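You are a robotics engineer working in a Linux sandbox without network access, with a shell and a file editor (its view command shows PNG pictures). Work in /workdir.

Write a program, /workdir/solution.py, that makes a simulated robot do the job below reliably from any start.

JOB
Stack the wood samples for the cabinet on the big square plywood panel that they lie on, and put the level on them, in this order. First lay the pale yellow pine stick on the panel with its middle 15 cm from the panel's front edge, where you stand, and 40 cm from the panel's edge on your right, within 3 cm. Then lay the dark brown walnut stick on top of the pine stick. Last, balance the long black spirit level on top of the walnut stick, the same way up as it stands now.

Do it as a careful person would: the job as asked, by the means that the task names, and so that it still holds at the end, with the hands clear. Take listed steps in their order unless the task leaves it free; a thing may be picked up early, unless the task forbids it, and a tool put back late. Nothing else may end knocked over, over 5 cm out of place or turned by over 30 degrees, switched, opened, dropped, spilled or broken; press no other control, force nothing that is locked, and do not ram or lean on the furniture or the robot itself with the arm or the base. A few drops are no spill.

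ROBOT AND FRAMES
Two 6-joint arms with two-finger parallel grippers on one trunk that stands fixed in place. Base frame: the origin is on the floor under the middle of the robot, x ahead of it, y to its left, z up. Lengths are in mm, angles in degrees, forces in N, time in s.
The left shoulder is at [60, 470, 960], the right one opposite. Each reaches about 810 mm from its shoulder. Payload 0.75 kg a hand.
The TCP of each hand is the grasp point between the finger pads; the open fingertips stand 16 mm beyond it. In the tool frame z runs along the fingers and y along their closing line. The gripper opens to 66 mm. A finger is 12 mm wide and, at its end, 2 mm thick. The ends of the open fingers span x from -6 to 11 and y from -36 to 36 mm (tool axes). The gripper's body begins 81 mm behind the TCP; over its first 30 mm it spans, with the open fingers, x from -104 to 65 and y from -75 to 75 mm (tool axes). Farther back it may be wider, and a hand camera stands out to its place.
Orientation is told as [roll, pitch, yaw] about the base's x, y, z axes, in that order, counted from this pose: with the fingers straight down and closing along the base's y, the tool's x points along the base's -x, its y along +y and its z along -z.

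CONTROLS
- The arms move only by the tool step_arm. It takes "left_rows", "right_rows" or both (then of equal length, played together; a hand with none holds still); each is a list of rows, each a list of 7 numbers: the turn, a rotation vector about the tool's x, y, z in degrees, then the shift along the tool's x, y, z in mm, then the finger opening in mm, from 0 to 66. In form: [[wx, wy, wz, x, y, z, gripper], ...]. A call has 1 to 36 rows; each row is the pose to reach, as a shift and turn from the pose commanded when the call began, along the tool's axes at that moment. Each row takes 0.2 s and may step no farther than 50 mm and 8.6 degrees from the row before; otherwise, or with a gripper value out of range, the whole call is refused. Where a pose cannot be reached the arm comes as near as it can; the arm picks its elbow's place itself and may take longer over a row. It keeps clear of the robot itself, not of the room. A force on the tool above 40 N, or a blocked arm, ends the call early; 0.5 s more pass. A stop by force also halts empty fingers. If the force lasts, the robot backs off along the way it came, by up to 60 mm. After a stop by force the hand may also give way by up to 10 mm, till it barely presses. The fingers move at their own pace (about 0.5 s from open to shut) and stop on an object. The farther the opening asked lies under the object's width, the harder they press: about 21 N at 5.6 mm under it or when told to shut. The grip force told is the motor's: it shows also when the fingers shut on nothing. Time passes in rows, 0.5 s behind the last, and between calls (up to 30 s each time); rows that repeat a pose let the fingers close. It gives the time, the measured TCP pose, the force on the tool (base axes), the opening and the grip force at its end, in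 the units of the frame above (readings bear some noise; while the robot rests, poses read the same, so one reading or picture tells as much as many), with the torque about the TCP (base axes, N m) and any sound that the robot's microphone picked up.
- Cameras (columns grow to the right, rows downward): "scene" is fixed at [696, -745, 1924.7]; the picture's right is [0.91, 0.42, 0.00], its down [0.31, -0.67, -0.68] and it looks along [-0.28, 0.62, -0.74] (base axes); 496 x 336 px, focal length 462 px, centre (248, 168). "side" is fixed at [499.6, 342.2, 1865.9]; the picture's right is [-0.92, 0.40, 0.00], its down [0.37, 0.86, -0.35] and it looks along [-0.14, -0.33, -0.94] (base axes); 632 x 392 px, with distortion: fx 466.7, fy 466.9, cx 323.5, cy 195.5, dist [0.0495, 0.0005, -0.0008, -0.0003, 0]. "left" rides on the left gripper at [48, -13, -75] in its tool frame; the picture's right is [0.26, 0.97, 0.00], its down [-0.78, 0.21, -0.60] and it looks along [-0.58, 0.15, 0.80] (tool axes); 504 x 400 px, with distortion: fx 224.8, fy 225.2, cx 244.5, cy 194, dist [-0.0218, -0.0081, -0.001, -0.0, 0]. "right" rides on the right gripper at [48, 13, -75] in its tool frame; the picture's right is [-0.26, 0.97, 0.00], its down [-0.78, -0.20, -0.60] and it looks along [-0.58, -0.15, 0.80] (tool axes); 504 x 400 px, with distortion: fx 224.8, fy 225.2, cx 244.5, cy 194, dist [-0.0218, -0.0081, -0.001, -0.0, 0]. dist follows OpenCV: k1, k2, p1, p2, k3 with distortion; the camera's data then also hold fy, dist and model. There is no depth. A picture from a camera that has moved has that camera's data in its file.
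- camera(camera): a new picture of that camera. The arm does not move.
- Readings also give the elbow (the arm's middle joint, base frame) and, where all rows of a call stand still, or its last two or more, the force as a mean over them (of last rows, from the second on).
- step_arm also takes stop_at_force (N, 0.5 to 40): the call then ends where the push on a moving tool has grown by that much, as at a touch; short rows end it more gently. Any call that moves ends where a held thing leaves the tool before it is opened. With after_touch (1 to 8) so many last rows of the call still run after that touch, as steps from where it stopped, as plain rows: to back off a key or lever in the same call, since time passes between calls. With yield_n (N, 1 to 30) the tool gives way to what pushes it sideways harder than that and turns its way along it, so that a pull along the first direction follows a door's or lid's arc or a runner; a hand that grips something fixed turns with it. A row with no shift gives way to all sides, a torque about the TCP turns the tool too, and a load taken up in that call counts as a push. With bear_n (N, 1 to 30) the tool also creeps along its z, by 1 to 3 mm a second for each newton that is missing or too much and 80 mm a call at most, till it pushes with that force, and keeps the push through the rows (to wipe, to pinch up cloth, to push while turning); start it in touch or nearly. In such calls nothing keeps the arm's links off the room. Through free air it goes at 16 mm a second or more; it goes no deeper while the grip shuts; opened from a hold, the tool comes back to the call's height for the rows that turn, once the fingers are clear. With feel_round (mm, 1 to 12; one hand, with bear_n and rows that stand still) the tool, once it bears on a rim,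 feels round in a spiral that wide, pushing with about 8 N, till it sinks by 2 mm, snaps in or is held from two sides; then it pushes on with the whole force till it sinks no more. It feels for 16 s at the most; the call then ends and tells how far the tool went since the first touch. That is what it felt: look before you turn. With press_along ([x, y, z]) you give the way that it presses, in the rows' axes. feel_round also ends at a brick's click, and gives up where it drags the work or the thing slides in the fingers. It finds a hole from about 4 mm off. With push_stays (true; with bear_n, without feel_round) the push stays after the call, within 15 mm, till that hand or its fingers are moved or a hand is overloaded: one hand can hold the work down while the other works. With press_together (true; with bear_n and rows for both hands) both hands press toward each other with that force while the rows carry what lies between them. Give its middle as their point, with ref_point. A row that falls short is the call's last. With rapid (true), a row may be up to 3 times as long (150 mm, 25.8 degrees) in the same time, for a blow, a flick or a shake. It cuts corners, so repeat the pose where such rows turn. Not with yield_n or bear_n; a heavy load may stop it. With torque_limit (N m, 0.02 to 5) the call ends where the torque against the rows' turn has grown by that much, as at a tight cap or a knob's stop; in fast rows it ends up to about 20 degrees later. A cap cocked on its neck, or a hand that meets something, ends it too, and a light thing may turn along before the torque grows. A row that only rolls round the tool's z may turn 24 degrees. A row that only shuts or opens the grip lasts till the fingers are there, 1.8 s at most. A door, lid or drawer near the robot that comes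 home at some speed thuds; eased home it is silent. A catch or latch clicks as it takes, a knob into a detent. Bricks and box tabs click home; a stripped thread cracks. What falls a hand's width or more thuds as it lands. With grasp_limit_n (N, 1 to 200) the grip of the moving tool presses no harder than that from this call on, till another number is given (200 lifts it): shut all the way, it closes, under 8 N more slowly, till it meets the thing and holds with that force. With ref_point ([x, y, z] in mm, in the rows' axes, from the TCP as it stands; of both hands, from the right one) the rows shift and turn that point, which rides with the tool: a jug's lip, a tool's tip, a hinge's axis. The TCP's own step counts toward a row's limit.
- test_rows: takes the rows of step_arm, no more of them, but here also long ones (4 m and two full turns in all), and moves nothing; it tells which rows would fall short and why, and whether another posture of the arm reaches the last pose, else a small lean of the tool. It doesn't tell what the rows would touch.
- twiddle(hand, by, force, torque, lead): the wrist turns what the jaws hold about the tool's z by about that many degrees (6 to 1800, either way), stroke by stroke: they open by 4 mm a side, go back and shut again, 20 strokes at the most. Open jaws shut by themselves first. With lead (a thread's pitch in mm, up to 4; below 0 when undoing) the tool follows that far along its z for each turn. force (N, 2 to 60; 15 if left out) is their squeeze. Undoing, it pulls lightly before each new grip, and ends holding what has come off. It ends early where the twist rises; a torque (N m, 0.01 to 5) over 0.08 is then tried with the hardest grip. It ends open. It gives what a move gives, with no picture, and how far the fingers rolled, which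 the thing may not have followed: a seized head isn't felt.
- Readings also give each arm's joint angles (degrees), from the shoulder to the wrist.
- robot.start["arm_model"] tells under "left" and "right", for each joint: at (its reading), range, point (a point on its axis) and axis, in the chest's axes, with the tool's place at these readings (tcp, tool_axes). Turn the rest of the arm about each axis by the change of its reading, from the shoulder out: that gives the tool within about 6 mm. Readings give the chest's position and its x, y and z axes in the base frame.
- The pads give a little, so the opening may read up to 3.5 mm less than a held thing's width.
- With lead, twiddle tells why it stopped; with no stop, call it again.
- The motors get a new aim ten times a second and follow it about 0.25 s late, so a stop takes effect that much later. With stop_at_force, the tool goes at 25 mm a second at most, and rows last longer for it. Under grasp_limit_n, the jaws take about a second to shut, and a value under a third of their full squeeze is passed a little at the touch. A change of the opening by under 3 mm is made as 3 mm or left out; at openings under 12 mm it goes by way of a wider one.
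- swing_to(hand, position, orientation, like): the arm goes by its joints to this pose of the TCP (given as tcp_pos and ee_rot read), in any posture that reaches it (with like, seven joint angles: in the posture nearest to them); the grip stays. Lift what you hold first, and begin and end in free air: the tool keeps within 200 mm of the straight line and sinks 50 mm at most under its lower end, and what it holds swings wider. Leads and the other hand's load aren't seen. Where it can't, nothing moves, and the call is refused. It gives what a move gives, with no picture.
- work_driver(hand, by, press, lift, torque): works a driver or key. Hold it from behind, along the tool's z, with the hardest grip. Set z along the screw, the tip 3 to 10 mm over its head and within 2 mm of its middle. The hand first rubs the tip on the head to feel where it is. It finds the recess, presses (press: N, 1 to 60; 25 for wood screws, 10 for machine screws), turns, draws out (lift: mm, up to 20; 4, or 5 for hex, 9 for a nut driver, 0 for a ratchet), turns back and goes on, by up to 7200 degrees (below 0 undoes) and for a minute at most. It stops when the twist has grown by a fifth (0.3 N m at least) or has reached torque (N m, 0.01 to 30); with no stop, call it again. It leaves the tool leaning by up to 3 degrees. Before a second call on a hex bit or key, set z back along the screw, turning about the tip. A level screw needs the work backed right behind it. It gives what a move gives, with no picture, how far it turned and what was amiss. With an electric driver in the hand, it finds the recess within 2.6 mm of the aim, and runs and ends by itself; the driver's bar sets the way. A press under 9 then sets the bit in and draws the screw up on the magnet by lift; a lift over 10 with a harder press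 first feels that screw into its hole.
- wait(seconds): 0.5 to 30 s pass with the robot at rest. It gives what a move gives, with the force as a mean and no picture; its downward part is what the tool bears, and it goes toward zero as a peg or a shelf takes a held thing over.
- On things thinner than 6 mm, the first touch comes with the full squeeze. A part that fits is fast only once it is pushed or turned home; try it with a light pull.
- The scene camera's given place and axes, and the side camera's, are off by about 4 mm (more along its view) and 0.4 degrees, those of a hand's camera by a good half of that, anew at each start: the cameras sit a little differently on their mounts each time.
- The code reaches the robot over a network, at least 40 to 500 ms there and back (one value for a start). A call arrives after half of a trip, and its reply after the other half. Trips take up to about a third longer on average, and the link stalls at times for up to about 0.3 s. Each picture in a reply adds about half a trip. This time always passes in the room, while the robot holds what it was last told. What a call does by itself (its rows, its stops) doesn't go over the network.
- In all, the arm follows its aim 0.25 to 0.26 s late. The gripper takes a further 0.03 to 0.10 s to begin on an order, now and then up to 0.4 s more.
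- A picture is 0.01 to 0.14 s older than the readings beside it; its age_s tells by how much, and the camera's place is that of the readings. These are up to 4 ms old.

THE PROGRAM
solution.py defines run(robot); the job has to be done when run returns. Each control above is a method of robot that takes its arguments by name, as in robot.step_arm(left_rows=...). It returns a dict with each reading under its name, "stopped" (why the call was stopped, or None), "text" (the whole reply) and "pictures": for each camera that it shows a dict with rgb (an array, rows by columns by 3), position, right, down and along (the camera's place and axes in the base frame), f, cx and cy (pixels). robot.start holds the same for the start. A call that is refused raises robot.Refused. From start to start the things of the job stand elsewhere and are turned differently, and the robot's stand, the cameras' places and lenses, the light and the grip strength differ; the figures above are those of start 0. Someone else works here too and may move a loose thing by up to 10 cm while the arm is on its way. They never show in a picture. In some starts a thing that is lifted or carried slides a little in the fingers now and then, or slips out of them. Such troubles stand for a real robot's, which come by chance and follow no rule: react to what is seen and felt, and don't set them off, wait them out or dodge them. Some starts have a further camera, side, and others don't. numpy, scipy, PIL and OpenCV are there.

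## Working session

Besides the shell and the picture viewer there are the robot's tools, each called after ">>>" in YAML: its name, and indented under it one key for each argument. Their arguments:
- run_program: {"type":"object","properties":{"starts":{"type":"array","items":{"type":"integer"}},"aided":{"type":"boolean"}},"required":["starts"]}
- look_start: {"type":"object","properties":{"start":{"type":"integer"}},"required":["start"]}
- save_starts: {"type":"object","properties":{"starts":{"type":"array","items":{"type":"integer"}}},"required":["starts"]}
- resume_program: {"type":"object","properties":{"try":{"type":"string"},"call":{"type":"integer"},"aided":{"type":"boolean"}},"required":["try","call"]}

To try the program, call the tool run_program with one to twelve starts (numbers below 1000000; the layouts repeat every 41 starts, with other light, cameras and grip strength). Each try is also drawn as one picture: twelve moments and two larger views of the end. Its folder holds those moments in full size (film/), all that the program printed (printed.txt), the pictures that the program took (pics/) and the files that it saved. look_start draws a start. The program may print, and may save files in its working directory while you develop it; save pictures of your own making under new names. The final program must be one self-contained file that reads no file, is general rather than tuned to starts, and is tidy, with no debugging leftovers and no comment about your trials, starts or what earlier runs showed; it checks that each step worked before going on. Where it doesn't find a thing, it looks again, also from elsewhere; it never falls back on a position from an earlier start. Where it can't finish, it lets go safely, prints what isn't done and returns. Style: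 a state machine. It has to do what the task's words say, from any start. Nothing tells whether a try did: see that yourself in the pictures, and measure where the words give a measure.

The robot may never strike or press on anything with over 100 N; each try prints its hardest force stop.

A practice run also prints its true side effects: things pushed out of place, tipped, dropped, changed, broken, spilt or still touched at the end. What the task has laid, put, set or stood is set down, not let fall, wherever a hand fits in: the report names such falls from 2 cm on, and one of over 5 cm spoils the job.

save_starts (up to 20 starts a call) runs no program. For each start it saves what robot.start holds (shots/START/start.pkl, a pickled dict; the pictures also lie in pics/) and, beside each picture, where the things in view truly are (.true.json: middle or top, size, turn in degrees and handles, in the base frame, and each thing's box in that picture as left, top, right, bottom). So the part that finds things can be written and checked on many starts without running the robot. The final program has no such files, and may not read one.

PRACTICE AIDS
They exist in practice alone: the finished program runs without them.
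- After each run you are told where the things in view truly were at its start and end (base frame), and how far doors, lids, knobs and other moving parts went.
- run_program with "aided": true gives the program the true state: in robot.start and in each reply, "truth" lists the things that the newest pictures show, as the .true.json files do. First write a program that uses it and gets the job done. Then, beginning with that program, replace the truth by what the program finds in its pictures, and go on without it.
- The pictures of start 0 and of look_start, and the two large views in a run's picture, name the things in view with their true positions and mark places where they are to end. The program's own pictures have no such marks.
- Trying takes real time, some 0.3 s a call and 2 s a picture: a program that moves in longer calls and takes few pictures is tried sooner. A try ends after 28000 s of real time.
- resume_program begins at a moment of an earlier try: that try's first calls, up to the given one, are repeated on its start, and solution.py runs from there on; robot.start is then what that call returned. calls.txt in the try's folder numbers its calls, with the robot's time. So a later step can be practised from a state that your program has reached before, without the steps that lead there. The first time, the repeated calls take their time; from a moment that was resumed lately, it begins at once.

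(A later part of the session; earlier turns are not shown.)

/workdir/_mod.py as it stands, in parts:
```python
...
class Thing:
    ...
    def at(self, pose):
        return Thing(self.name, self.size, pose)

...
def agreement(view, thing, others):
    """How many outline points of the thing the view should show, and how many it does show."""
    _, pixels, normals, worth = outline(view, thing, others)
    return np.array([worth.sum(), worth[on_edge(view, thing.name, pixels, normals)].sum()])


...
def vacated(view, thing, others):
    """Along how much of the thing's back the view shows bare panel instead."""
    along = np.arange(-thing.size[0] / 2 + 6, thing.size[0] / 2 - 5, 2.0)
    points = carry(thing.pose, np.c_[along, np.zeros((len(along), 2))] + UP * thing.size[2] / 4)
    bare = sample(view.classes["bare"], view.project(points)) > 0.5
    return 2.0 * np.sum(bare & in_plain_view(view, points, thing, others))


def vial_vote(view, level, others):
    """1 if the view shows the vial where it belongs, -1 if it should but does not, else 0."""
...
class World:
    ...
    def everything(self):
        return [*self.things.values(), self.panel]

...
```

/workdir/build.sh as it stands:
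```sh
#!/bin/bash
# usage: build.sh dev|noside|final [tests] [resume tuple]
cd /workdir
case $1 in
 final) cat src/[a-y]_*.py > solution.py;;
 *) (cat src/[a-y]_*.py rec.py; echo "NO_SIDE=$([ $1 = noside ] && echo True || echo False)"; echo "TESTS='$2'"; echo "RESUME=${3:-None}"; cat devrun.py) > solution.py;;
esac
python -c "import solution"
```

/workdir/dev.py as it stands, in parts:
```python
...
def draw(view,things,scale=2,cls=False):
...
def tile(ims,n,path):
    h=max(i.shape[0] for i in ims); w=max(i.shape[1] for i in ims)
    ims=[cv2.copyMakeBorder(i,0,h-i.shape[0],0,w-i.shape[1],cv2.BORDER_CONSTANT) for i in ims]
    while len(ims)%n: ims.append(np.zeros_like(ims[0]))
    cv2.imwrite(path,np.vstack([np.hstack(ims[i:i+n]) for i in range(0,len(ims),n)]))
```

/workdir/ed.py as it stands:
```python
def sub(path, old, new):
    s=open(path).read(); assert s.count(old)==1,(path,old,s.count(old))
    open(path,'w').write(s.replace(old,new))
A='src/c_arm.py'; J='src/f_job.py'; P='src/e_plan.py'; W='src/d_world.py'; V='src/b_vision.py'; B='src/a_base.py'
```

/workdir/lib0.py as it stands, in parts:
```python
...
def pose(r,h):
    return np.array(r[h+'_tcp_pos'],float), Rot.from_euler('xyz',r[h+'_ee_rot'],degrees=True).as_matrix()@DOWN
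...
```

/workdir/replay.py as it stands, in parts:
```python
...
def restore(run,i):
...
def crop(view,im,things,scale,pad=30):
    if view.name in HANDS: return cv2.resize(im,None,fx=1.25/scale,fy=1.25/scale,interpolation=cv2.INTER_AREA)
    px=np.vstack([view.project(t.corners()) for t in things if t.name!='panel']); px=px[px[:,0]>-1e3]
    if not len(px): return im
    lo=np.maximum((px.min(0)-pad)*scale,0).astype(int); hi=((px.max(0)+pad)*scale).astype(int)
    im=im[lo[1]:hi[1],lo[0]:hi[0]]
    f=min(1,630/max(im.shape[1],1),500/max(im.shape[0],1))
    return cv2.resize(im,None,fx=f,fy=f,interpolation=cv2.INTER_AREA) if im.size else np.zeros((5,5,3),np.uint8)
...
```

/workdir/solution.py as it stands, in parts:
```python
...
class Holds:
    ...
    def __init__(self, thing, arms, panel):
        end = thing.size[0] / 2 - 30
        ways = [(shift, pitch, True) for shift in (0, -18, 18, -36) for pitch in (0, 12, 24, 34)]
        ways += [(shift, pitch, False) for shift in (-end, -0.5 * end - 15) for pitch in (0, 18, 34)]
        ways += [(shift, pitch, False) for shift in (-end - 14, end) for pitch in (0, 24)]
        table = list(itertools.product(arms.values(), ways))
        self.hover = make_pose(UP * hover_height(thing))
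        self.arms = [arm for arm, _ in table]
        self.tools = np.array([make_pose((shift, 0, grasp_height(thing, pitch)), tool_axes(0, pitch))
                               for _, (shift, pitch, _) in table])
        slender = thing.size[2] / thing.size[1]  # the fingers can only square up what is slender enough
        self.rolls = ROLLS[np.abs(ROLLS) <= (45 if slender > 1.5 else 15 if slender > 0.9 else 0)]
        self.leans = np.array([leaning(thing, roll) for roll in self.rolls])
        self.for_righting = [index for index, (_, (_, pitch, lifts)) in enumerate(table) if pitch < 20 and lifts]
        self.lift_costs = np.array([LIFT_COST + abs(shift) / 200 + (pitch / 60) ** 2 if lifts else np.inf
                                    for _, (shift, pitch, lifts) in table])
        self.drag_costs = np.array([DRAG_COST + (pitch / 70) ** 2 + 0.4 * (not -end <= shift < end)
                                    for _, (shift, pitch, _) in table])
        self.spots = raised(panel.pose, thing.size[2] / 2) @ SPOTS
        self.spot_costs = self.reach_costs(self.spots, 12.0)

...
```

View /workdir/runs/037_start75/film.png

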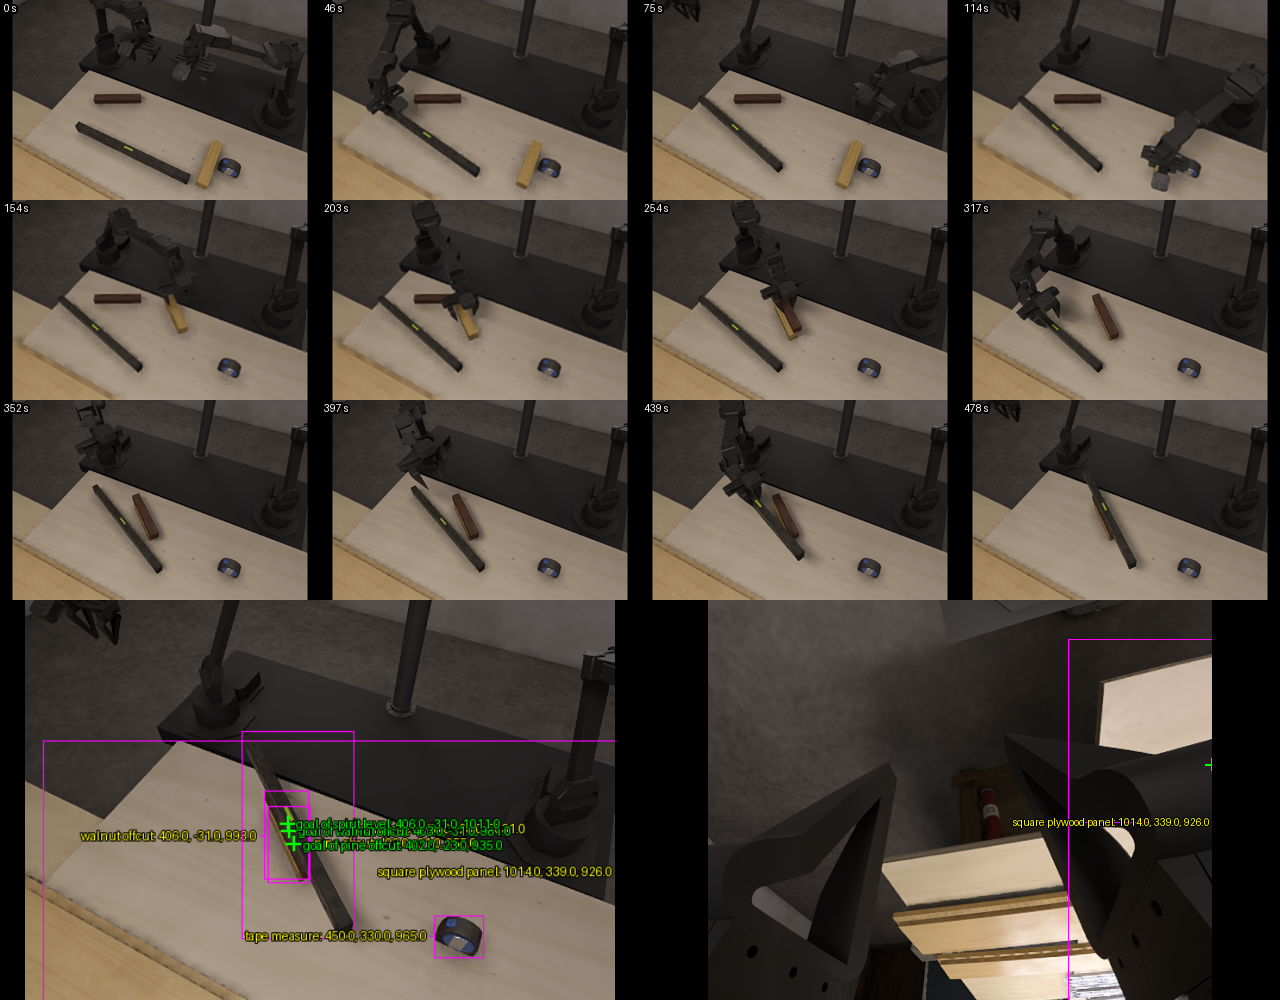

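```bash
cd /workdir && diff -u final_029.py solution.py | grep -v "^ " | cut -c1-140
```

```text
--- final_029.py	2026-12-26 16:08:51.520583661 +0000
+++ solution.py	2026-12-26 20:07:26.923940772 +0000
@@ -615,6 +615,7 @@
+PRESSING, FIRM = 8.5, 15.0  # upward forces on the tool that this friction seldom, and never, accounts for
@@ -810,7 +811,7 @@
-            if self.miss(arm, target) > tolerance:
+            if self.miss(arm, target) > tolerance and arm.lift_force < FIRM:
@@ -820,6 +821,13 @@
+    def sink(self, arm, start, lag):
+        """Go a short step down from a pose; returns how far the tool has not followed such steps in a row."""
+        height = arm.tool[2, 3]
+        self.play(arm, [make_pose(start[:3, 3] - 4 * UP, arm.tool[:3, :3])], rests=2)
+        sunk = height - arm.tool[2, 3]
+        return 0.0 if sunk > 2.5 else lag + 4 - max(sunk, 0)
+
@@ -1110,6 +1118,8 @@
+HAND_ROOM = np.array(list(itertools.product(range(-125, 86, 30), (-85, 85), range(-270, -59, 30))))  # in tool axes
+FALL_ROOM = 75.0  # from the panel's edge, so that the level would stay on the panel if it fell over
@@ -1152,6 +1162,7 @@
+        ways += [(shift, pitch, False) for shift in (-end - 14, end) for pitch in (0, 24)]
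@@ -1163,7 +1174,8 @@
-        self.drag_costs = np.array([DRAG_COST + (pitch / 70) ** 2 for _, (_, pitch, _) in table])
+        self.drag_costs = np.array([DRAG_COST + (pitch / 70) ** 2 + 0.4 * (not -end <= shift < end)
+                                    for _, (shift, pitch, _) in table])
@@ -1247,8 +1259,9 @@
-    def prepare(self):
-        heights = self.world.obstacles.copy()
+    def prepare(self, trim=0):
+        """Map what stays where it is, trimmed by so many cells all round."""
+        heights = cv2.erode(self.world.obstacles, disc(2 * trim + 1))
@@ -1280,9 +1293,10 @@
-    def on_panel(self, thing, poses):
-        ends = carry(inverse(self.world.panel.pose) @ poses, np.array([[-0.3], [0.3]]) * thing.size * (1, 0, 0))
-        return np.all((ends[..., :2] > 25) & (ends[..., :2] < PANEL_SIDE - 25), (-1, -2))
+    def on_panel(self, thing, poses, margin=0.0):
+        """Which poses have most of the thing on the panel, and its middle so far from the edges."""
+        points = carry(inverse(self.world.panel.pose) @ poses, np.outer((-0.3, 0, 0.3), thing.size * (1, 0, 0)))
+        return np.all(np.minimum(points, PANEL_SIDE - points)[..., :2].min(-1) > (25, margin, 25), -1)
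@@ -1380,8 +1394,11 @@
-    def shifting(self, things, name, onward, site):
-        """A few good moves that take a thing to a spot off the site, given what it costs to go on from each."""
+    def shifting(self, things, name, onward, site, wrong_way=False):
+        """A few good moves that take a thing to a spot off the site, given what it costs to go on from each.
+
+        wrong_way marks the spots where the thing would lie better end for end.
+        """
@@ -1389,10 +1406,12 @@
-                         + 0.8 * ~look_up(self.world.in_sight, carry(spots[near], thing.underside())).all(-1))
+                         + 0.8 * ~look_up(self.world.in_sight, carry(spots[near], thing.underside())).all(-1)
+                         + 0.3 * (name == "level") * ~self.on_panel(thing, spots[near], FALL_ROOM))
-        onward = np.broadcast_to(onward[:, None], usable.shape)[usable]
+        onward = np.broadcast_to(onward[:, None] + LIFT_COST * wrong_way, usable.shape)
+        onward = np.array([onward[usable], onward[:, ::-1][usable]])
@@ -1446,8 +1465,9 @@
-            good = (slack > margin) & self.on_panel(level, poses)
+            good = (slack > margin) & self.on_panel(level, poses @ turns[-1], FALL_ROOM + margin)
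+                          & around.clear(carry(tools[good][:, -1], HAND_ROOM), margin > 0)
@@ -1466,14 +1486,17 @@
-        onward = self.relayed_costs(level, from_spot=np.minimum(left, right[:, ::-1]).max(1))[1]
+        direct = np.minimum(left, right[:, ::-1])
+        onward = self.relayed_costs(level, from_spot=direct.min(1))[1]
+        wrong_way = np.isinf(direct) & np.isfinite(direct[:, ::-1])
-                    for moves, end in ways[:16] for move in self.shifting(things | {"level": end}, "level", onward, [])]
+                    for moves, end in ways[:16]
+                    for move in self.shifting(things | {"level": end}, "level", onward, [], wrong_way)]
@@ -1531,6 +1554,9 @@
+        if not plans:  # with their shadows, obstacles look larger than they are
+            self.prepare(trim=2)
+            plans += filter(None, [self.search(0.0, 1500)])
@@ -1542,7 +1568,6 @@
-PRESSING = 8.5  # upward force on the tool that friction in the joints does not account for
@@ -1638,6 +1663,17 @@
+    def feel_for_panel(self, grasp):
+        """Find the tool's true height by touching the panel with the open fingers, and go to the grasp anew."""
+        arm, lag = self.arm, 0.0
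+        for _ in range(16):
+            if lag >= (2.5 if arm.lift_force > PRESSING else 22):
+                arm.error[2] += max(PANEL_TOP - carry(arm.tool, gripper_points(arm.opening))[:, 2].min(), 0)
+                self.body.move(arm, at_height(arm.tool, max(arm.tool[2, 3] + 3, grasp[2, 3])), 5)
+                return
+            lag = self.body.sink(arm, at_height(grasp, arm.tool[2, 3]), lag)
+        raise Upset("the fingers did not find the panel")
+
@@ -1731,7 +1767,9 @@
-        if arm.lift_force > PRESSING and not move.vial_side:  # a fingertip touches the panel
+        if thing.toppled:  # it is so low that a small error in height would make the fingers miss it
+            self.feel_for_panel(grasp)
+        elif arm.lift_force > PRESSING:  # a fingertip touches the panel
@@ -1800,16 +1838,14 @@
-            gap, height = self.move.thing.middle[2] - self.target()[2, 3], arm.tool[2, 3]
-            if lag >= (2.5 if gap < 12 and arm.lift_force > PRESSING else 14 if gap < 5 else 45):
+            gap = self.move.thing.middle[2] - self.target()[2, 3]
+            felt = arm.lift_force > (PRESSING if gap < 12 else FIRM)
+            if lag >= (2.5 if felt else 14 if gap < 5 else 45):
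-            if gap < -16:
+            if gap < (-16 if self.move.support else -45):
-            over = self.tool_over_target(gap) if gap > 7 else arm.tool
-            self.body.play(arm, [make_pose(over[:3, 3] - 4 * UP, arm.tool[:3, :3])], rests=2)
+            lag = self.body.sink(arm, self.tool_over_target(gap) if gap > 7 else arm.tool, lag)
-            sunk = height - arm.tool[2, 3]
-            lag = 0.0 if sunk > 2.5 else lag + 4 - max(sunk, 0)
@@ -1832,6 +1868,8 @@
+        if move.vial_side:
+            return State.RELEASE
```

```bash
cd /workdir && python - <<'E'
from ed import *
sub(P,"""        ways = [(shift, pitch, True) for shift in (0, -18, 18, -36) for pitch in (0, 12, 24, 34)]
        ways += [(shift, pitch, False) for shift in (-end, -0.5 * end - 15) for pitch in (0, 18, 34)]
        ways += [(shift, pitch, False) for shift in (-end - 14, end) for pitch in (0, 24)]
""","""        ways = [(shift, pitch, True) for shift in (0, -18, 18, -36) for pitch in (0, 12, 24, 34)]  # fit for lifting
        ways += [(shift, pitch, False) for shift in (-end, -0.5 * end - 15) for pitch in (0, 18, 34)]  # for dragging
        ways += [(shift, pitch, False) for shift in (-end - 14, end) for pitch in (0, 24)]  # out of tight places
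""")
E
./build.sh final && awk 'length>120' solution.py; cp solution.py final_038.py; cp -r src src_bak038; tail -5 solution.py
```

```text
        return State.END


def run(robot):
    Job(robot).run()
```

>>> run_program:
  starts: [164,165,166,167,168,169,170,171,172,173,174,175]

```text
start 164: the program ran to its end; ended at 208 s after 172 calls; force stops 0; side effects: none; picture: runs/038_start164/film.png
truly, at the start (base frame, mm): pine offcut middle [397.0, 200.0, 955.0], turned -90.0 degrees; square plywood panel middle [1014.0, 439.0, 926.0], turned -89.0 degrees; walnut offcut middle [367.0, -26.0, 947.0], turned -175.0 degrees; spirit level middle [594.0, 38.0, 955.0], turned -82.0 degrees; tape measure middle [450.0, 430.0, 965.0], turned -90.0 degrees
truly, at the end (base frame, mm): pine offcut middle [401.0, 65.0, 955.0], turned -111.0 degrees; square plywood panel middle [1014.0, 439.0, 926.0], turned -89.0 degrees; walnut offcut middle [404.0, 64.0, 993.0], turned 158.0 degrees; spirit level middle [405.0, 65.0, 1031.0], turned -22.0 degrees; tape measure middle [450.0, 430.0, 965.0], turned -90.0 degrees

start 165: the program ran to its end; ended at 178 s after 158 calls; force stops 0; side effects: none; picture: runs/038_start165/film.png
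truly, at the start (base frame, mm): pine offcut middle [356.0, 210.0, 955.0], turned -90.0 degrees; square plywood panel middle [1014.0, 339.0, 926.0], turned -89.0 degrees; walnut offcut middle [380.0, -168.0, 947.0], turned -124.0 degrees; spirit level middle [521.0, -123.0, 955.0], turned 99.0 degrees; tape measure middle [450.0, 330.0, 965.0], turned -90.0 degrees
truly, at the end (base frame, mm): pine offcut middle [407.0, -33.0, 955.0], turned 180.0 degrees; square plywood panel middle [1014.0, 339.0, 926.0], turned -89.0 degrees; walnut offcut middle [407.0, -33.0, 993.0], turned -89.0 degrees; spirit level middle [406.0, -32.0, 1031.0], turned 91.0 degrees; tape measure middle [450.0, 330.0, 965.0], turned -90.0 degrees

start 166: the program ran to its end; ended at 258 s after 207 calls; force stops 0; side effects: none; picture: runs/038_start166/film.png
truly, at the start (base frame, mm): pine offcut middle [551.0, 207.0, 955.0], turned -90.0 degrees; square plywood panel middle [1064.0, 289.0, 926.0], turned -89.0 degrees; walnut offcut middle [468.0, -207.0, 947.0], turned 158.0 degrees; spirit level middle [626.0, -91.0, 955.0], turned 82.0 degrees
truly, at the end (base frame, mm): pine offcut middle [455.0, -80.0, 955.0], turned 120.0 degrees; square plywood panel middle [1064.0, 289.0, 926.0], turned -89.0 degrees; walnut offcut middle [455.0, -78.0, 993.0], turned -150.0 degrees; spirit level middle [454.0, -76.0, 1031.0], turned 30.0 degrees

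start 167: the program ran to its end; ended at 216 s after 177 calls; force stops 0; side effects: none; picture: runs/038_start167/film.png
truly, at the start (base frame, mm): pine offcut middle [413.0, 81.0, 955.0], turned -90.0 degrees; square plywood panel middle [1014.0, 339.0, 926.0], turned -89.0 degrees; walnut offcut middle [390.0, -252.0, 947.0], turned -60.0 degrees; spirit level middle [550.0, 67.0, 955.0], turned -97.0 degrees; tape measure middle [450.0, 330.0, 965.0], turned -90.0 degrees
truly, at the end (base frame, mm): pine offcut middle [406.0, -32.0, 955.0], turned 179.0 degrees; square plywood panel middle [1014.0, 339.0, 926.0], turned -89.0 degrees; walnut offcut middle [405.0, -31.0, 993.0], turned -91.0 degrees; spirit level middle [405.0, -30.0, 1031.0], turned -91.0 degrees; tape measure middle [450.0, 330.0, 965.0], turned -90.0 degrees

start 168: the program ran to its end; ended at 295 s after 224 calls; force stops 0; side effects: none; picture: runs/038_start168/film.png
truly, at the start (base frame, mm): pine offcut middle [366.0, 268.0, 955.0], turned -90.0 degrees; square plywood panel middle [1014.0, 389.0, 926.0], turned -89.0 degrees; walnut offcut middle [366.0, -68.0, 947.0], turned 55.0 degrees; spirit level middle [561.0, -84.0, 955.0], turned 95.0 degrees; tape measure middle [450.0, 380.0, 965.0], turned -90.0 degrees
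truly, at the end (base frame, mm): pine offcut middle [401.0, 25.0, 955.0], turned -141.0 degrees; square plywood panel middle [1014.0, 389.0, 926.0], turned -89.0 degrees; walnut offcut middle [404.0, 23.0, 993.0], turned 129.0 degrees; spirit level middle [404.0, 20.0, 1031.0], turned 129.0 degrees; tape measure middle [450.0, 380.0, 965.0], turned -90.0 degrees

start 169: the program ran to its end; ended at 199 s after 167 calls; force stops 0; side effects: none; picture: runs/038_start169/film.png
truly, at the start (base frame, mm): pine offcut middle [424.0, 113.0, 955.0], turned -90.0 degrees; square plywood panel middle [1014.0, 339.0, 926.0], turned -89.0 degrees; walnut offcut middle [324.0, -111.0, 947.0], turned 134.0 degrees; spirit level middle [550.0, -20.0, 955.0], turned -90.0 degrees; tape measure middle [450.0, 330.0, 965.0], turned -90.0 degrees
truly, at the end (base frame, mm): pine offcut middle [405.0, -36.0, 955.0], turned -179.0 degrees; square plywood panel middle [1014.0, 339.0, 926.0], turned -89.0 degrees; walnut offcut middle [406.0, -35.0, 993.0], turned 91.0 degrees; spirit level middle [406.0, -35.0, 1031.0], turned -90.0 degrees; tape measure middle [450.0, 330.0, 965.0], turned -90.0 degrees

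start 170: the program ran to its end; ended at 284 s after 234 calls; force stops 0; side effects: none; picture: runs/038_start170/film.png
truly, at the start (base frame, mm): pine offcut middle [529.0, 195.0, 955.0], turned -90.0 degrees; square plywood panel middle [1114.0, 339.0, 926.0], turned -89.0 degrees; walnut offcut middle [490.0, -250.0, 947.0], turned 164.0 degrees; spirit level middle [553.0, 23.0, 955.0], turned -169.0 degrees
truly, at the end (base frame, mm): pine offcut middle [506.0, -29.0, 955.0], turned 120.0 degrees; square plywood panel middle [1114.0, 339.0, 926.0], turned -89.0 degrees; walnut offcut middle [504.0, -29.0, 993.0], turned -149.0 degrees; spirit level middle [504.0, -27.0, 1031.0], turned -148.0 degrees

start 171: the program ran to its end; ended at 390 s after 241 calls; force stops 0; side effects: none; picture: runs/038_start171/film.png
truly, at the start (base frame, mm): pine offcut middle [447.0, 77.0, 955.0], turned -90.0 degrees; square plywood panel middle [1114.0, 239.0, 926.0], turned -89.0 degrees; walnut offcut middle [497.0, -191.0, 947.0], turned -165.0 degrees; spirit level middle [665.0, -146.0, 955.0], turned -92.0 degrees; tape measure middle [550.0, 230.0, 965.0], turned -90.0 degrees
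truly, at the end (base frame, mm): pine offcut middle [503.0, -131.0, 955.0], turned 129.0 degrees; square plywood panel middle [1114.0, 239.0, 926.0], turned -89.0 degrees; walnut offcut middle [503.0, -133.0, 993.0], turned -140.0 degrees; spirit level middle [501.0, -130.0, 1031.0], turned -140.0 degrees

start 172: the program ran to its end; ended at 353 s after 250 calls; force stops 0; side effects: none; picture: runs/038_start172/film.png
truly, at the start (base frame, mm): pine offcut middle [495.0, 142.0, 955.0], turned -90.0 degrees; square plywood panel middle [1114.0, 439.0, 926.0], turned -89.0 degrees; walnut offcut middle [461.0, -108.0, 947.0], turned -32.0 degrees; spirit level middle [687.0, 176.0, 955.0], turned 77.0 degrees; tape measure middle [550.0, 430.0, 965.0], turned -90.0 degrees
truly, at the end (base frame, mm): pine offcut middle [504.0, 68.0, 955.0], turned -130.0 degrees; square plywood panel middle [1114.0, 439.0, 926.0], turned -89.0 degrees; walnut offcut middle [504.0, 68.0, 993.0], turned -40.0 degrees; spirit level middle [506.0, 66.0, 1031.0], turned 140.0 degrees; tape measure middle [550.0, 430.0, 965.0], turned -90.0 degrees

start 173: the program ran to its end; ended at 219 s after 177 calls; force stops 0; side effects: none; picture: runs/038_start173/film.png
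truly, at the start (base frame, mm): pine offcut middle [365.0, 150.0, 955.0], turned -90.0 degrees; square plywood panel middle [1014.0, 339.0, 926.0], turned -89.0 degrees; walnut offcut middle [389.0, -164.0, 947.0], turned -37.0 degrees; spirit level middle [540.0, -2.0, 955.0], turned 90.0 degrees; tape measure middle [450.0, 330.0, 965.0], turned -90.0 degrees
truly, at the end (base frame, mm): pine offcut middle [405.0, -31.0, 955.0], turned 179.0 degrees; square plywood panel middle [1014.0, 339.0, 926.0], turned -89.0 degrees; walnut offcut middle [406.0, -30.0, 993.0], turned -92.0 degrees; spirit level middle [406.0, -32.0, 1031.0], turned 88.0 degrees; tape measure middle [450.0, 330.0, 965.0], turned -90.0 degrees

start 174: the program ran to its end; ended at 553 s after 220 calls; force stops 0; side effects: none; picture: runs/038_start174/film.png
truly, at the start (base frame, mm): pine offcut middle [371.0, 258.0, 955.0], turned -90.0 degrees; square plywood panel middle [1014.0, 339.0, 926.0], turned -89.0 degrees; walnut offcut middle [343.0, -215.0, 947.0], turned 54.0 degrees; spirit level middle [576.0, 7.0, 955.0], turned 101.0 degrees; tape measure middle [450.0, 330.0, 965.0], turned -90.0 degrees
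truly, at the end (base frame, mm): pine offcut middle [405.0, -32.0, 955.0], turned -160.0 degrees; square plywood panel middle [1014.0, 339.0, 926.0], turned -89.0 degrees; walnut offcut middle [404.0, -31.0, 993.0], turned 111.0 degrees; spirit level middle [404.0, -30.0, 1031.0], turned 111.0 degrees; tape measure middle [450.0, 330.0, 965.0], turned -90.0 degrees
Not done: the level does not rest on the walnut stick. The last trouble was that no way was found to bring the things to the stack.

start 175: the program ran to its end; ended at 317 s after 201 calls; force stops 0; side effects: none; picture: runs/038_start175/film.png
truly, at the start (base frame, mm): pine offcut middle [339.0, 157.0, 955.0], turned -90.0 degrees; square plywood panel middle [1014.0, 339.0, 926.0], turned -89.0 degrees; walnut offcut middle [408.0, -144.0, 947.0], turned 74.0 degrees; spirit level middle [595.0, -36.0, 955.0], turned 94.0 degrees; tape measure middle [450.0, 330.0, 965.0], turned -90.0 degrees
truly, at the end (base frame, mm): pine offcut middle [408.0, -34.0, 955.0], turned 180.0 degrees; square plywood panel middle [1014.0, 339.0, 926.0], turned -89.0 degrees; walnut offcut middle [407.0, -34.0, 993.0], turned 90.0 degrees; spirit level middle [409.0, -32.0, 1031.0], turned 91.0 degrees; tape measure middle [450.0, 330.0, 965.0], turned -90.0 degrees
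```

View /workdir/runs/038_start174/film.png

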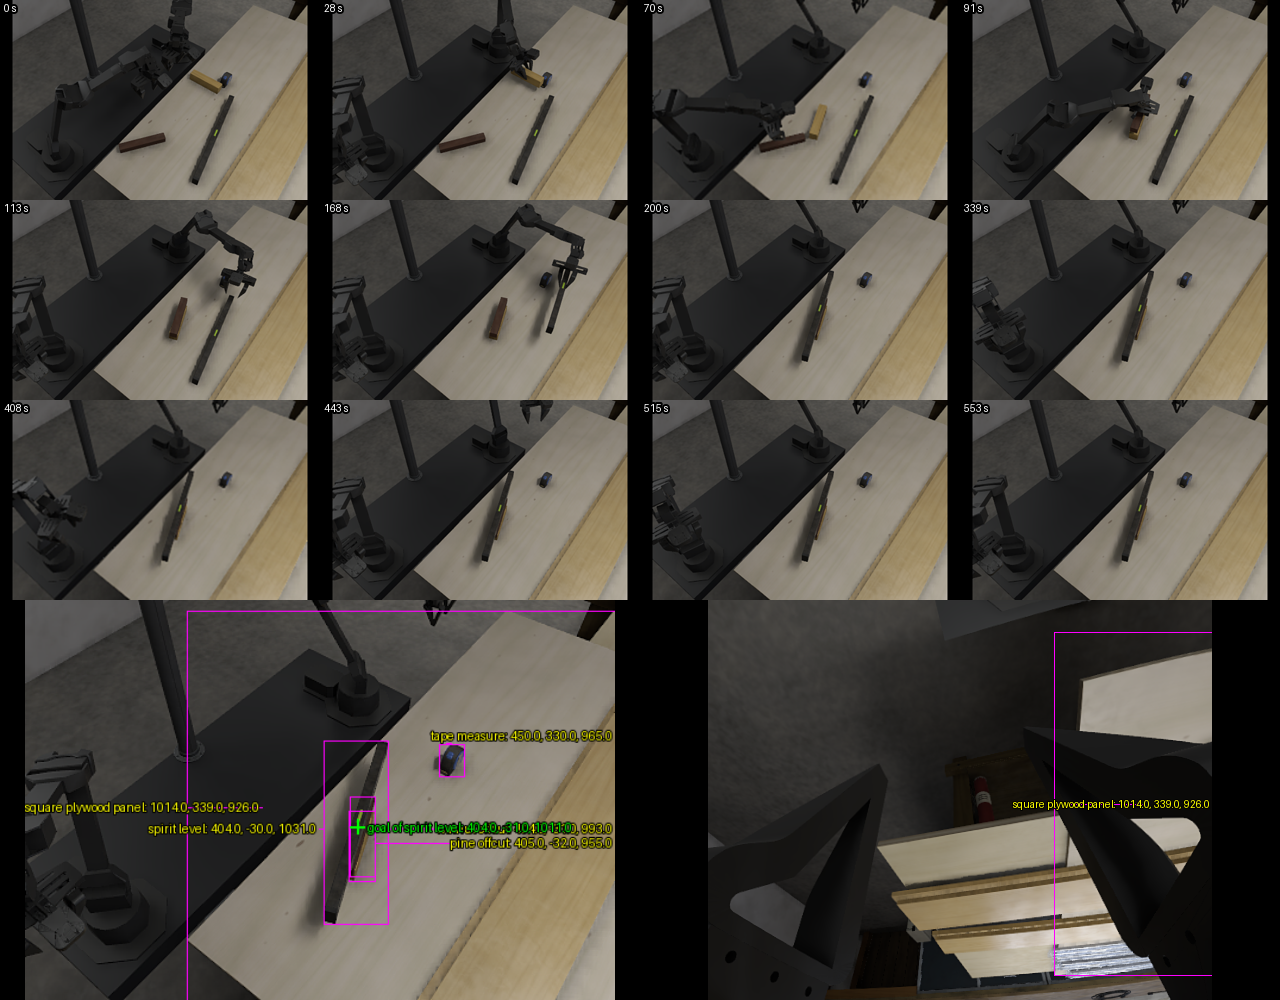

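```bash
cd /workdir && ls runs/038_start174 runs/038_start174/pics | tr '\n' ' ' | cut -c1-1500; echo; sed -n 140,222p runs/038_start174/calls.txt | cut -c1-90
```

```text
runs/038_start174: calls.txt film film.png pics printed.txt solution.py  runs/038_start174/pics: 000_left.json 000_left.png 000_right.json 000_right.png 000_scene.json 000_scene.png 000_side.json 000_side.png 006_scene.json 006_scene.png 007_side.json 007_side.png 011_left.json 011_left.png 012_scene.json 012_scene.png 013_side.json 013_side.png 015_left.json 015_left.png 022_left.json 022_left.png 023_scene.json 023_scene.png 024_side.json 024_side.png 026_left.json 026_left.png 028_left.json 028_left.png 031_left.json 031_left.png 033_left.json 033_left.png 035_left.json 035_left.png 036_left.json 036_left.png 037_scene.json 037_scene.png 038_side.json 038_side.png 041_left.json 041_left.png 042_scene.json 042_scene.png 043_side.json 043_side.png 059_scene.json 059_scene.png 060_side.json 060_side.png 064_right.json 064_right.png 065_scene.json 065_scene.png 066_side.json 066_side.png 068_right.json 068_right.png 076_right.json 076_right.png 077_scene.json 077_scene.png 078_side.json 078_side.png 080_right.json 080_right.png 082_right.json 082_right.png 085_right.json 085_right.png 087_right.json 087_right.png 088_right.json 088_right.png 089_scene.json 089_scene.png 090_side.json 090_side.png 092_right.json 092_right.png 093_scene.json 093_scene.png 094_side.json 094_side.png 103_scene.json 103_scene.png 104_side.json 104_side.png 109_left.json 109_left.png 110_scene.json 110_scene.png 111_side.json 111_side.png 115_left.json 115_left.png 139_scene.json 139_scene.png 140_s

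140 170.8 s step_arm
141 170.9 s camera
142 172.3 s step_arm
143 174.0 s step_arm
144 174.1 s camera
145 176.1 s step_arm
146 176.2 s camera
147 178.0 s step_arm
148 178.1 s camera
149 178.4 s camera
150 178.6 s camera
151 178.8 s camera
152 181.3 s step_arm
153 182.4 s step_arm
154 182.5 s camera
155 182.6 s camera
156 182.8 s camera
157 184.4 s step_arm
158 185.5 s step_arm
159 185.6 s camera
160 185.7 s camera
161 186.0 s camera
162 188.1 s step_arm
163 189.5 s step_arm
164 191.1 s step_arm
165 193.3 s step_arm
166 194.5 s step_arm
167 196.9 s step_arm
168 199.4 s step_arm
169 199.5 s camera
170 199.6 s camera
171 231.5 s step_arm
172 231.6 s camera
173 231.7 s camera
174 231.9 s camera
175 234.7 s step_arm
176 266.7 s step_arm
177 266.8 s camera
178 267.0 s camera
179 267.1 s camera
180 270.7 s step_arm
181 303.3 s step_arm
182 303.5 s camera
183 303.7 s camera
184 303.9 s camera
185 307.2 s step_arm
186 338.8 s step_arm
187 338.9 s camera
188 339.1 s camera
189 339.2 s camera
190 341.4 s step_arm
191 373.0 s step_arm
192 373.1 s camera
193 373.3 s camera
194 373.5 s camera
195 376.2 s step_arm
196 408.1 s step_arm
197 408.2 s camera
198 408.4 s camera
199 408.5 s camera
200 411.2 s step_arm
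201 443.2 s step_arm
202 443.4 s camera
203 443.5 s camera
204 443.7 s camera
205 446.8 s step_arm
206 479.4 s step_arm
207 479.6 s camera
208 479.7 s camera
209 479.9 s camera
210 483.4 s step_arm
211 515.0 s step_arm
212 515.1 s camera
213 515.3 s camera
214 515.4 s camera
215 518.0 s step_arm
216 549.6 s step_arm
217 549.8 s camera
218 549.9 s camera
219 550.1 s camera
220 552.9 s step_arm
```

```bash
cd /workdir && ./build.sh dev ""
```

```text
(no output)
```

>>> run_program:
  starts: [174]
  aided: true

```text
start 174: the program ran to its end; ended at 555 s after 219 calls; force stops 0; side effects: none; picture: runs/039_start174/film.png
truly, at the start (base frame, mm): pine offcut middle [371.0, 258.0, 955.0], turned -90.0 degrees; square plywood panel middle [1014.0, 339.0, 926.0], turned -89.0 degrees; walnut offcut middle [343.0, -215.0, 947.0], turned 54.0 degrees; spirit level middle [576.0, 7.0, 955.0], turned 101.0 degrees; tape measure middle [450.0, 330.0, 965.0], turned -90.0 degrees
truly, at the end (base frame, mm): pine offcut middle [404.0, -33.0, 955.0], turned -159.0 degrees; square plywood panel middle [1014.0, 339.0, 926.0], turned -89.0 degrees; walnut offcut middle [403.0, -31.0, 993.0], turned 112.0 degrees; spirit level middle [403.0, -30.0, 1031.0], turned 112.0 degrees; tape measure middle [450.0, 330.0, 965.0], turned -90.0 degrees
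Not done: the level does not rest on the walnut stick. The last trouble was that no way was found to bring the things to the stack.
```

```bash
cd /workdir; grep "SURVEY\[\|LOOK\[\|^ PLAN\|^RELEASE" runs/039_start174/trace.txt | sed -E 's/ sd \[[^]]*\]//; s/corner True goal \[[^]]*\]//; s/ +/ /g; s/TRUTH.*//' | tail -36 | cut -c1-170; cat replay.py
```

```text
RELEASE [ 2.1 0.3 -0.4 1.3 -0.1 0.5]
 SURVEY[12] 0.7s l(576,2,955|101.0) w(403,-35,993|111.5) p(403,-36,955|-69.7) 
 PLAN 0.9s
 LOOK[13] 0.8s [] err [-1.0 -3.9 1.4 -2.9 -0.1 0.5] l(576,2,955|-79.1) w(403,-34,993|111.4) p(403,-37,955|-69.7) 
 LOOK[14] 0.3s [] err [-0.0 -4.3 0.6 -2.9 -0.1 0.6] l(575,3,955|-79.2) w(403,-34,993|111.4) p(403,-37,955|-69.7) 
RELEASE [-0.8 -1.5 0.0 0.3 0.1 -0.0]
 SURVEY[15] 0.8s l(499,15,955|-73.5) w(403,-34,993|111.5) p(403,-36,955|-69.8) 
 PLAN 1.0s
 LOOK[16] 0.7s [] err [-2.1 -1.7 4.6 -2.7 1.1 0.8] l(499,14,955|-73.5) w(403,-34,993|111.4) p(402,-36,955|-69.5) 
 LOOK[17] 0.3s [] err [-1.9 -0.8 4.5 -2.8 1.0 0.9] l(499,14,955|-73.7) w(403,-34,993|111.4) p(402,-36,955|-69.6) 
 LOOK[18] 0.7s [] err [-3.6 -0.5 5.0 -2.6 0.9 0.5] l(497,14,1068|-74.3) w(402,-35,993|111.5) p(402,-37,955|-69.5) 
 LOOK[19] 0.5s [] err [-6.4 -1.3 4.2 -2.5 0.9 0.5] l(399,-36,1074|-68.5) w(403,-34,993|111.5) p(402,-37,955|-69.2) 
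 LOOK[20] 0.7s [] err [-4.5 -0.5 5.0 -2.3 1.1 0.7] l(404,-33,1048|-68.6) w(402,-35,993|111.4) p(402,-37,955|-69.2) 
RELEASE [ 0.4 -0.1 2.0 0.2 -1.7 0.4]
 SURVEY[21] 4.1s l(395,-21,1001|111.7) w(402,-35,993|111.4) p(402,-37,955|-69.3) 
 PLAN 98.1s
 SURVEY[22] 1.2s l(401,-35,1001|111.7) w(402,-35,993|111.4) p(402,-37,955|-69.3) 
 PLAN 108.2s
 SURVEY[23] 0.8s l(405,-45,1001|111.7) w(402,-35,993|111.4) p(402,-37,955|-69.3) 
 PLAN 113.5s
 SURVEY[24] 0.9s l(403,-40,1001|111.8) w(402,-35,993|111.4) p(402,-37,955|-69.3) 
 PLAN 107.0s
 SURVEY[25] 1.2s l(403,-40,1001|111.7) w(402,-35,993|111.4) p(402,-37,955|-69.3) 
 PLAN 122.5s
 SURVEY[26] 0.7s l(405,-45,1001|111.7) w(402,-35,993|111.4) p(402,-37,955|-69.3) 
 PLAN 97.8s
 SURVEY[27] 1.0s l(401,-36,1001|111.7) w(402,-35,993|111.4) p(402,-37,955|-69.3) 
 PLAN 98.2s
 SURVEY[28] 1.3s l(405,-45,1001|111.7) w(402,-35,993|111.4) p(402,-37,955|-69.3) 
 PLAN 121.3s
 SURVEY[29] 1.2s l(403,-40,1001|111.7) w(402,-35,993|111.4) p(402,-37,955|-69.3) 
 PLAN 117.2s
 SURVEY[30] 0.9s l(401,-35,1001|111.7) w(402,-35,993|111.4) p(402,-37,955|-69.3) 
 PLAN 86.1s
 SURVEY[31] 0.5s l(401,-35,1001|111.7) w(402,-35,993|111.4) p(402,-37,955|-69.3) 
 PLAN 81.4s
import sys,pickle
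from dev import *
np.set_printoptions(precision=1,suppress=True,linewidth=200)
class Replayer:
    def __init__(s,log,n,cams=None):
        s.start=dict(log[0][2]); s.log=log; s.n=n
        if cams: s.start['pictures']={k:v for k,v in s.start['pictures'].items() if k in cams or k in HANDS}
    def camera(s,camera):
        for name,k,r in s.log[s.n:]:
            if name!='camera': break
            if k['camera']==camera: s.last=r; return r
        raise KeyError(camera)
_cache={}
def loaded(run):
    if run not in _cache:
        _cache.clear(); _cache[run]=(pickle.load(open(f'runs/{run}/log.pkl','rb')),pickle.load(open(f'runs/{run}/snaps.pkl','rb')))
    return _cache[run]
def true_things(log,n):
    known={}
    for i,(name,k,r) in enumerate(log):
        if i>=n and name!='camera': break
        if 'truth' in r: known.update({t['name']:t for t in r['truth']})
    return truth_things(known) if known else None
def restore(run,i):
    log,snaps=loaded(run); name,n,a,k,S=snaps[i]
    cams=eval(open(f'runs/{run}/trace.txt').readline()[8:])
    b=Body(Replayer(log,n,cams)); w=World(b)
    w.things={nm:Thing(nm,sz.copy(),p.copy()) for nm,(sz,p) in S['things'].items()}
    w.panel=None if S['panel'] is None else Thing('panel',np.zeros(3),S['panel'].copy()); w.corner_seen=S['corner_seen']; w.mounts=dict(S['mounts'])
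    for h,d in S['arms'].items():
        for kk,v in d.items(): setattr(b.arms[h],kk,w.things.get(v) if kk=='held' else v)
    w.views=[]; take=w.take
    def take2(names):
        v=take(names); w.views=v; w.clears=[x.clear.copy() for x in v]; w.cls=[{k:c.copy() for k,c in x.classes.items()} for x in v]; return v
    w.take=take2
    a=[b.arms.get(x,w.things.get(x)) if isinstance(x,str) else x for x in a]
    def go():
        r=getattr(w,name)(*a,**k)
        for v,c,cl in zip(w.views,w.clears,w.cls): v.clear=c; v.classes=cl
        return r
    return w,go,true_things(log,n),name
def crop(view,im,things,scale,pad=30):
    if view.name in HANDS: return cv2.resize(im,None,fx=1.25/scale,fy=1.25/scale,interpolation=cv2.INTER_AREA)
    px=np.vstack([view.project(t.corners()) for t in things if t.name!='panel']); px=px[px[:,0]>-1e3]
    if not len(px): return im
    lo=np.maximum((px.min(0)-pad)*scale,0).astype(int); hi=((px.max(0)+pad)*scale).astype(int)
    im=im[lo[1]:hi[1],lo[0]:hi[0]]
    f=min(1,630/max(im.shape[1],1),500/max(im.shape[0],1))
    return cv2.resize(im,None,fx=f,fy=f,interpolation=cv2.INTER_AREA) if im.size else np.zeros((5,5,3),np.uint8)
def show(run,idx,use_truth=False,cls=True):
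    ims=[];n=0
    for i in idx:
        w,go,T,name=restore(run,i); r=go()
        if use_truth: w.things={k:v for k,v in T.items() if k!='panel'}
        print(i,name,r,{n:(t.middle,round(float(yaw_of(t.pose)),1)) for n,t in w.things.items()})
        for nme,t in w.things.items():
            print('   ',nme,[(v.name,agreement(v,t,w.everything()).round().tolist(),vacated(v,t,w.everything())) for v in w.views])
        th=w.everything(); ref=list(w.things.values()) or list(T.values())
        for c in ((False,True) if cls else (False,)):
            row=[crop(v,draw(v,th,3,c),ref,3) for v in w.views]; ims+=row+[np.zeros((5,5,3),np.uint8)]*(3-len(row))
    tile(ims,3,'v/a.png')
if __name__=='__main__':
    show(sys.argv[1],[int(x) for x in sys.argv[2].split(',')],'truth' in sys.argv,'nocls' not in sys.argv)
```

```bash
cd /workdir && export OMP_NUM_THREADS=1 && python - <<'E'
from replay import *
w,go,T,name=restore('039_start174',21)
cr=w.credit
def cr2(views,t):
    c=cr(views,t); print(t.name,t.middle,t.size[2],'credit %.2f'%c,[(v.name,agreement(v,t,w.everything()).round(1).tolist(),vacated(v,t,w.everything()),vial_vote(v,t,w.everything()) if t.name=='level' else '') for v in views]); return c
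w.credit=cr2
start={n:t.at(t.pose.copy()) for n,t in w.things.items()}
go()
ims=[]
for th in (list(start.values())+[w.panel],w.everything()):
    for c in (False,True):
        ims+=[crop(v,draw(v,th,4,c),list(w.things.values()),4) for v in w.views]
tile(ims,4,'v/a.png')
E
```

```text
level [ 402.   -34.  1031.6] 46.0 credit 0.81 [('scene', [41.9, 25.1], np.float64(0.0), 1), ('side', [66.2, 40.9], np.float64(0.0), 1)]
level [ 402.   -34.  1031.6] 46.0 credit 0.81 [('scene', [41.9, 25.1], np.float64(0.0), 1), ('side', [66.2, 40.9], np.float64(0.0), 1)]
level [ 401.8  -33.7 1031. ] 46.0 credit 0.81 [('scene', [41.9, 25.1], np.float64(0.0), 1), ('side', [66.2, 40.9], np.float64(0.0), 1)]
level [ 402.   -33.9 1032. ] 46.0 credit 0.82 [('scene', [41.9, 25.2], np.float64(0.0), 1), ('side', [66.2, 41.9], np.float64(0.0), 1)]
level [ 395.3  -21.  1001. ] 46.0 credit 1.12 [('scene', [23.8, 21.1], np.float64(0.0), 1), ('side', [39.0, 36.4], np.float64(0.0), 1)]
level [402.8 -42.2 955. ] 46.0 credit 0.00 [('scene', [20.9, 0.2], np.float64(24.0), 0), ('side', [34.2, 32.0], np.float64(0.0), 0)]
level [400.6 -35.8 955. ] 46.0 credit 0.00 [('scene', [21.0, 0.1], np.float64(16.0), 0), ('side', [34.2, 32.0], np.float64(0.0), 0)]
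walnut [402.3 -34.5 993.3] 30.5 credit 0.65 [('scene', [0.0, 0.0], np.float64(0.0), ''), ('side', [0.0, 0.0], np.float64(0.0), '')]
pine [401.8 -36.8 955.1] 46.0 credit 1.00 [('scene', [2.0, 2.0], np.float64(0.0), ''), ('side', [0.0, 0.0], np.float64(0.0), '')]
level [ 395.3  -21.  1001. ] 46.0 credit 1.12 [('scene', [23.8, 21.1], np.float64(0.0), 1), ('side', [39.0, 36.4], np.float64(0.0), 1)]
walnut [402.3 -34.5 993.3] 30.5 credit 0.65 [('scene', [0.0, 0.0], np.float64(0.0), ''), ('side', [0.0, 0.0], np.float64(0.0), '')]
pine [401.8 -36.8 955.1] 46.0 credit 1.00 [('scene', [2.0, 2.0], np.float64(0.0), ''), ('side', [0.0, 0.0], np.float64(0.0), '')]
```

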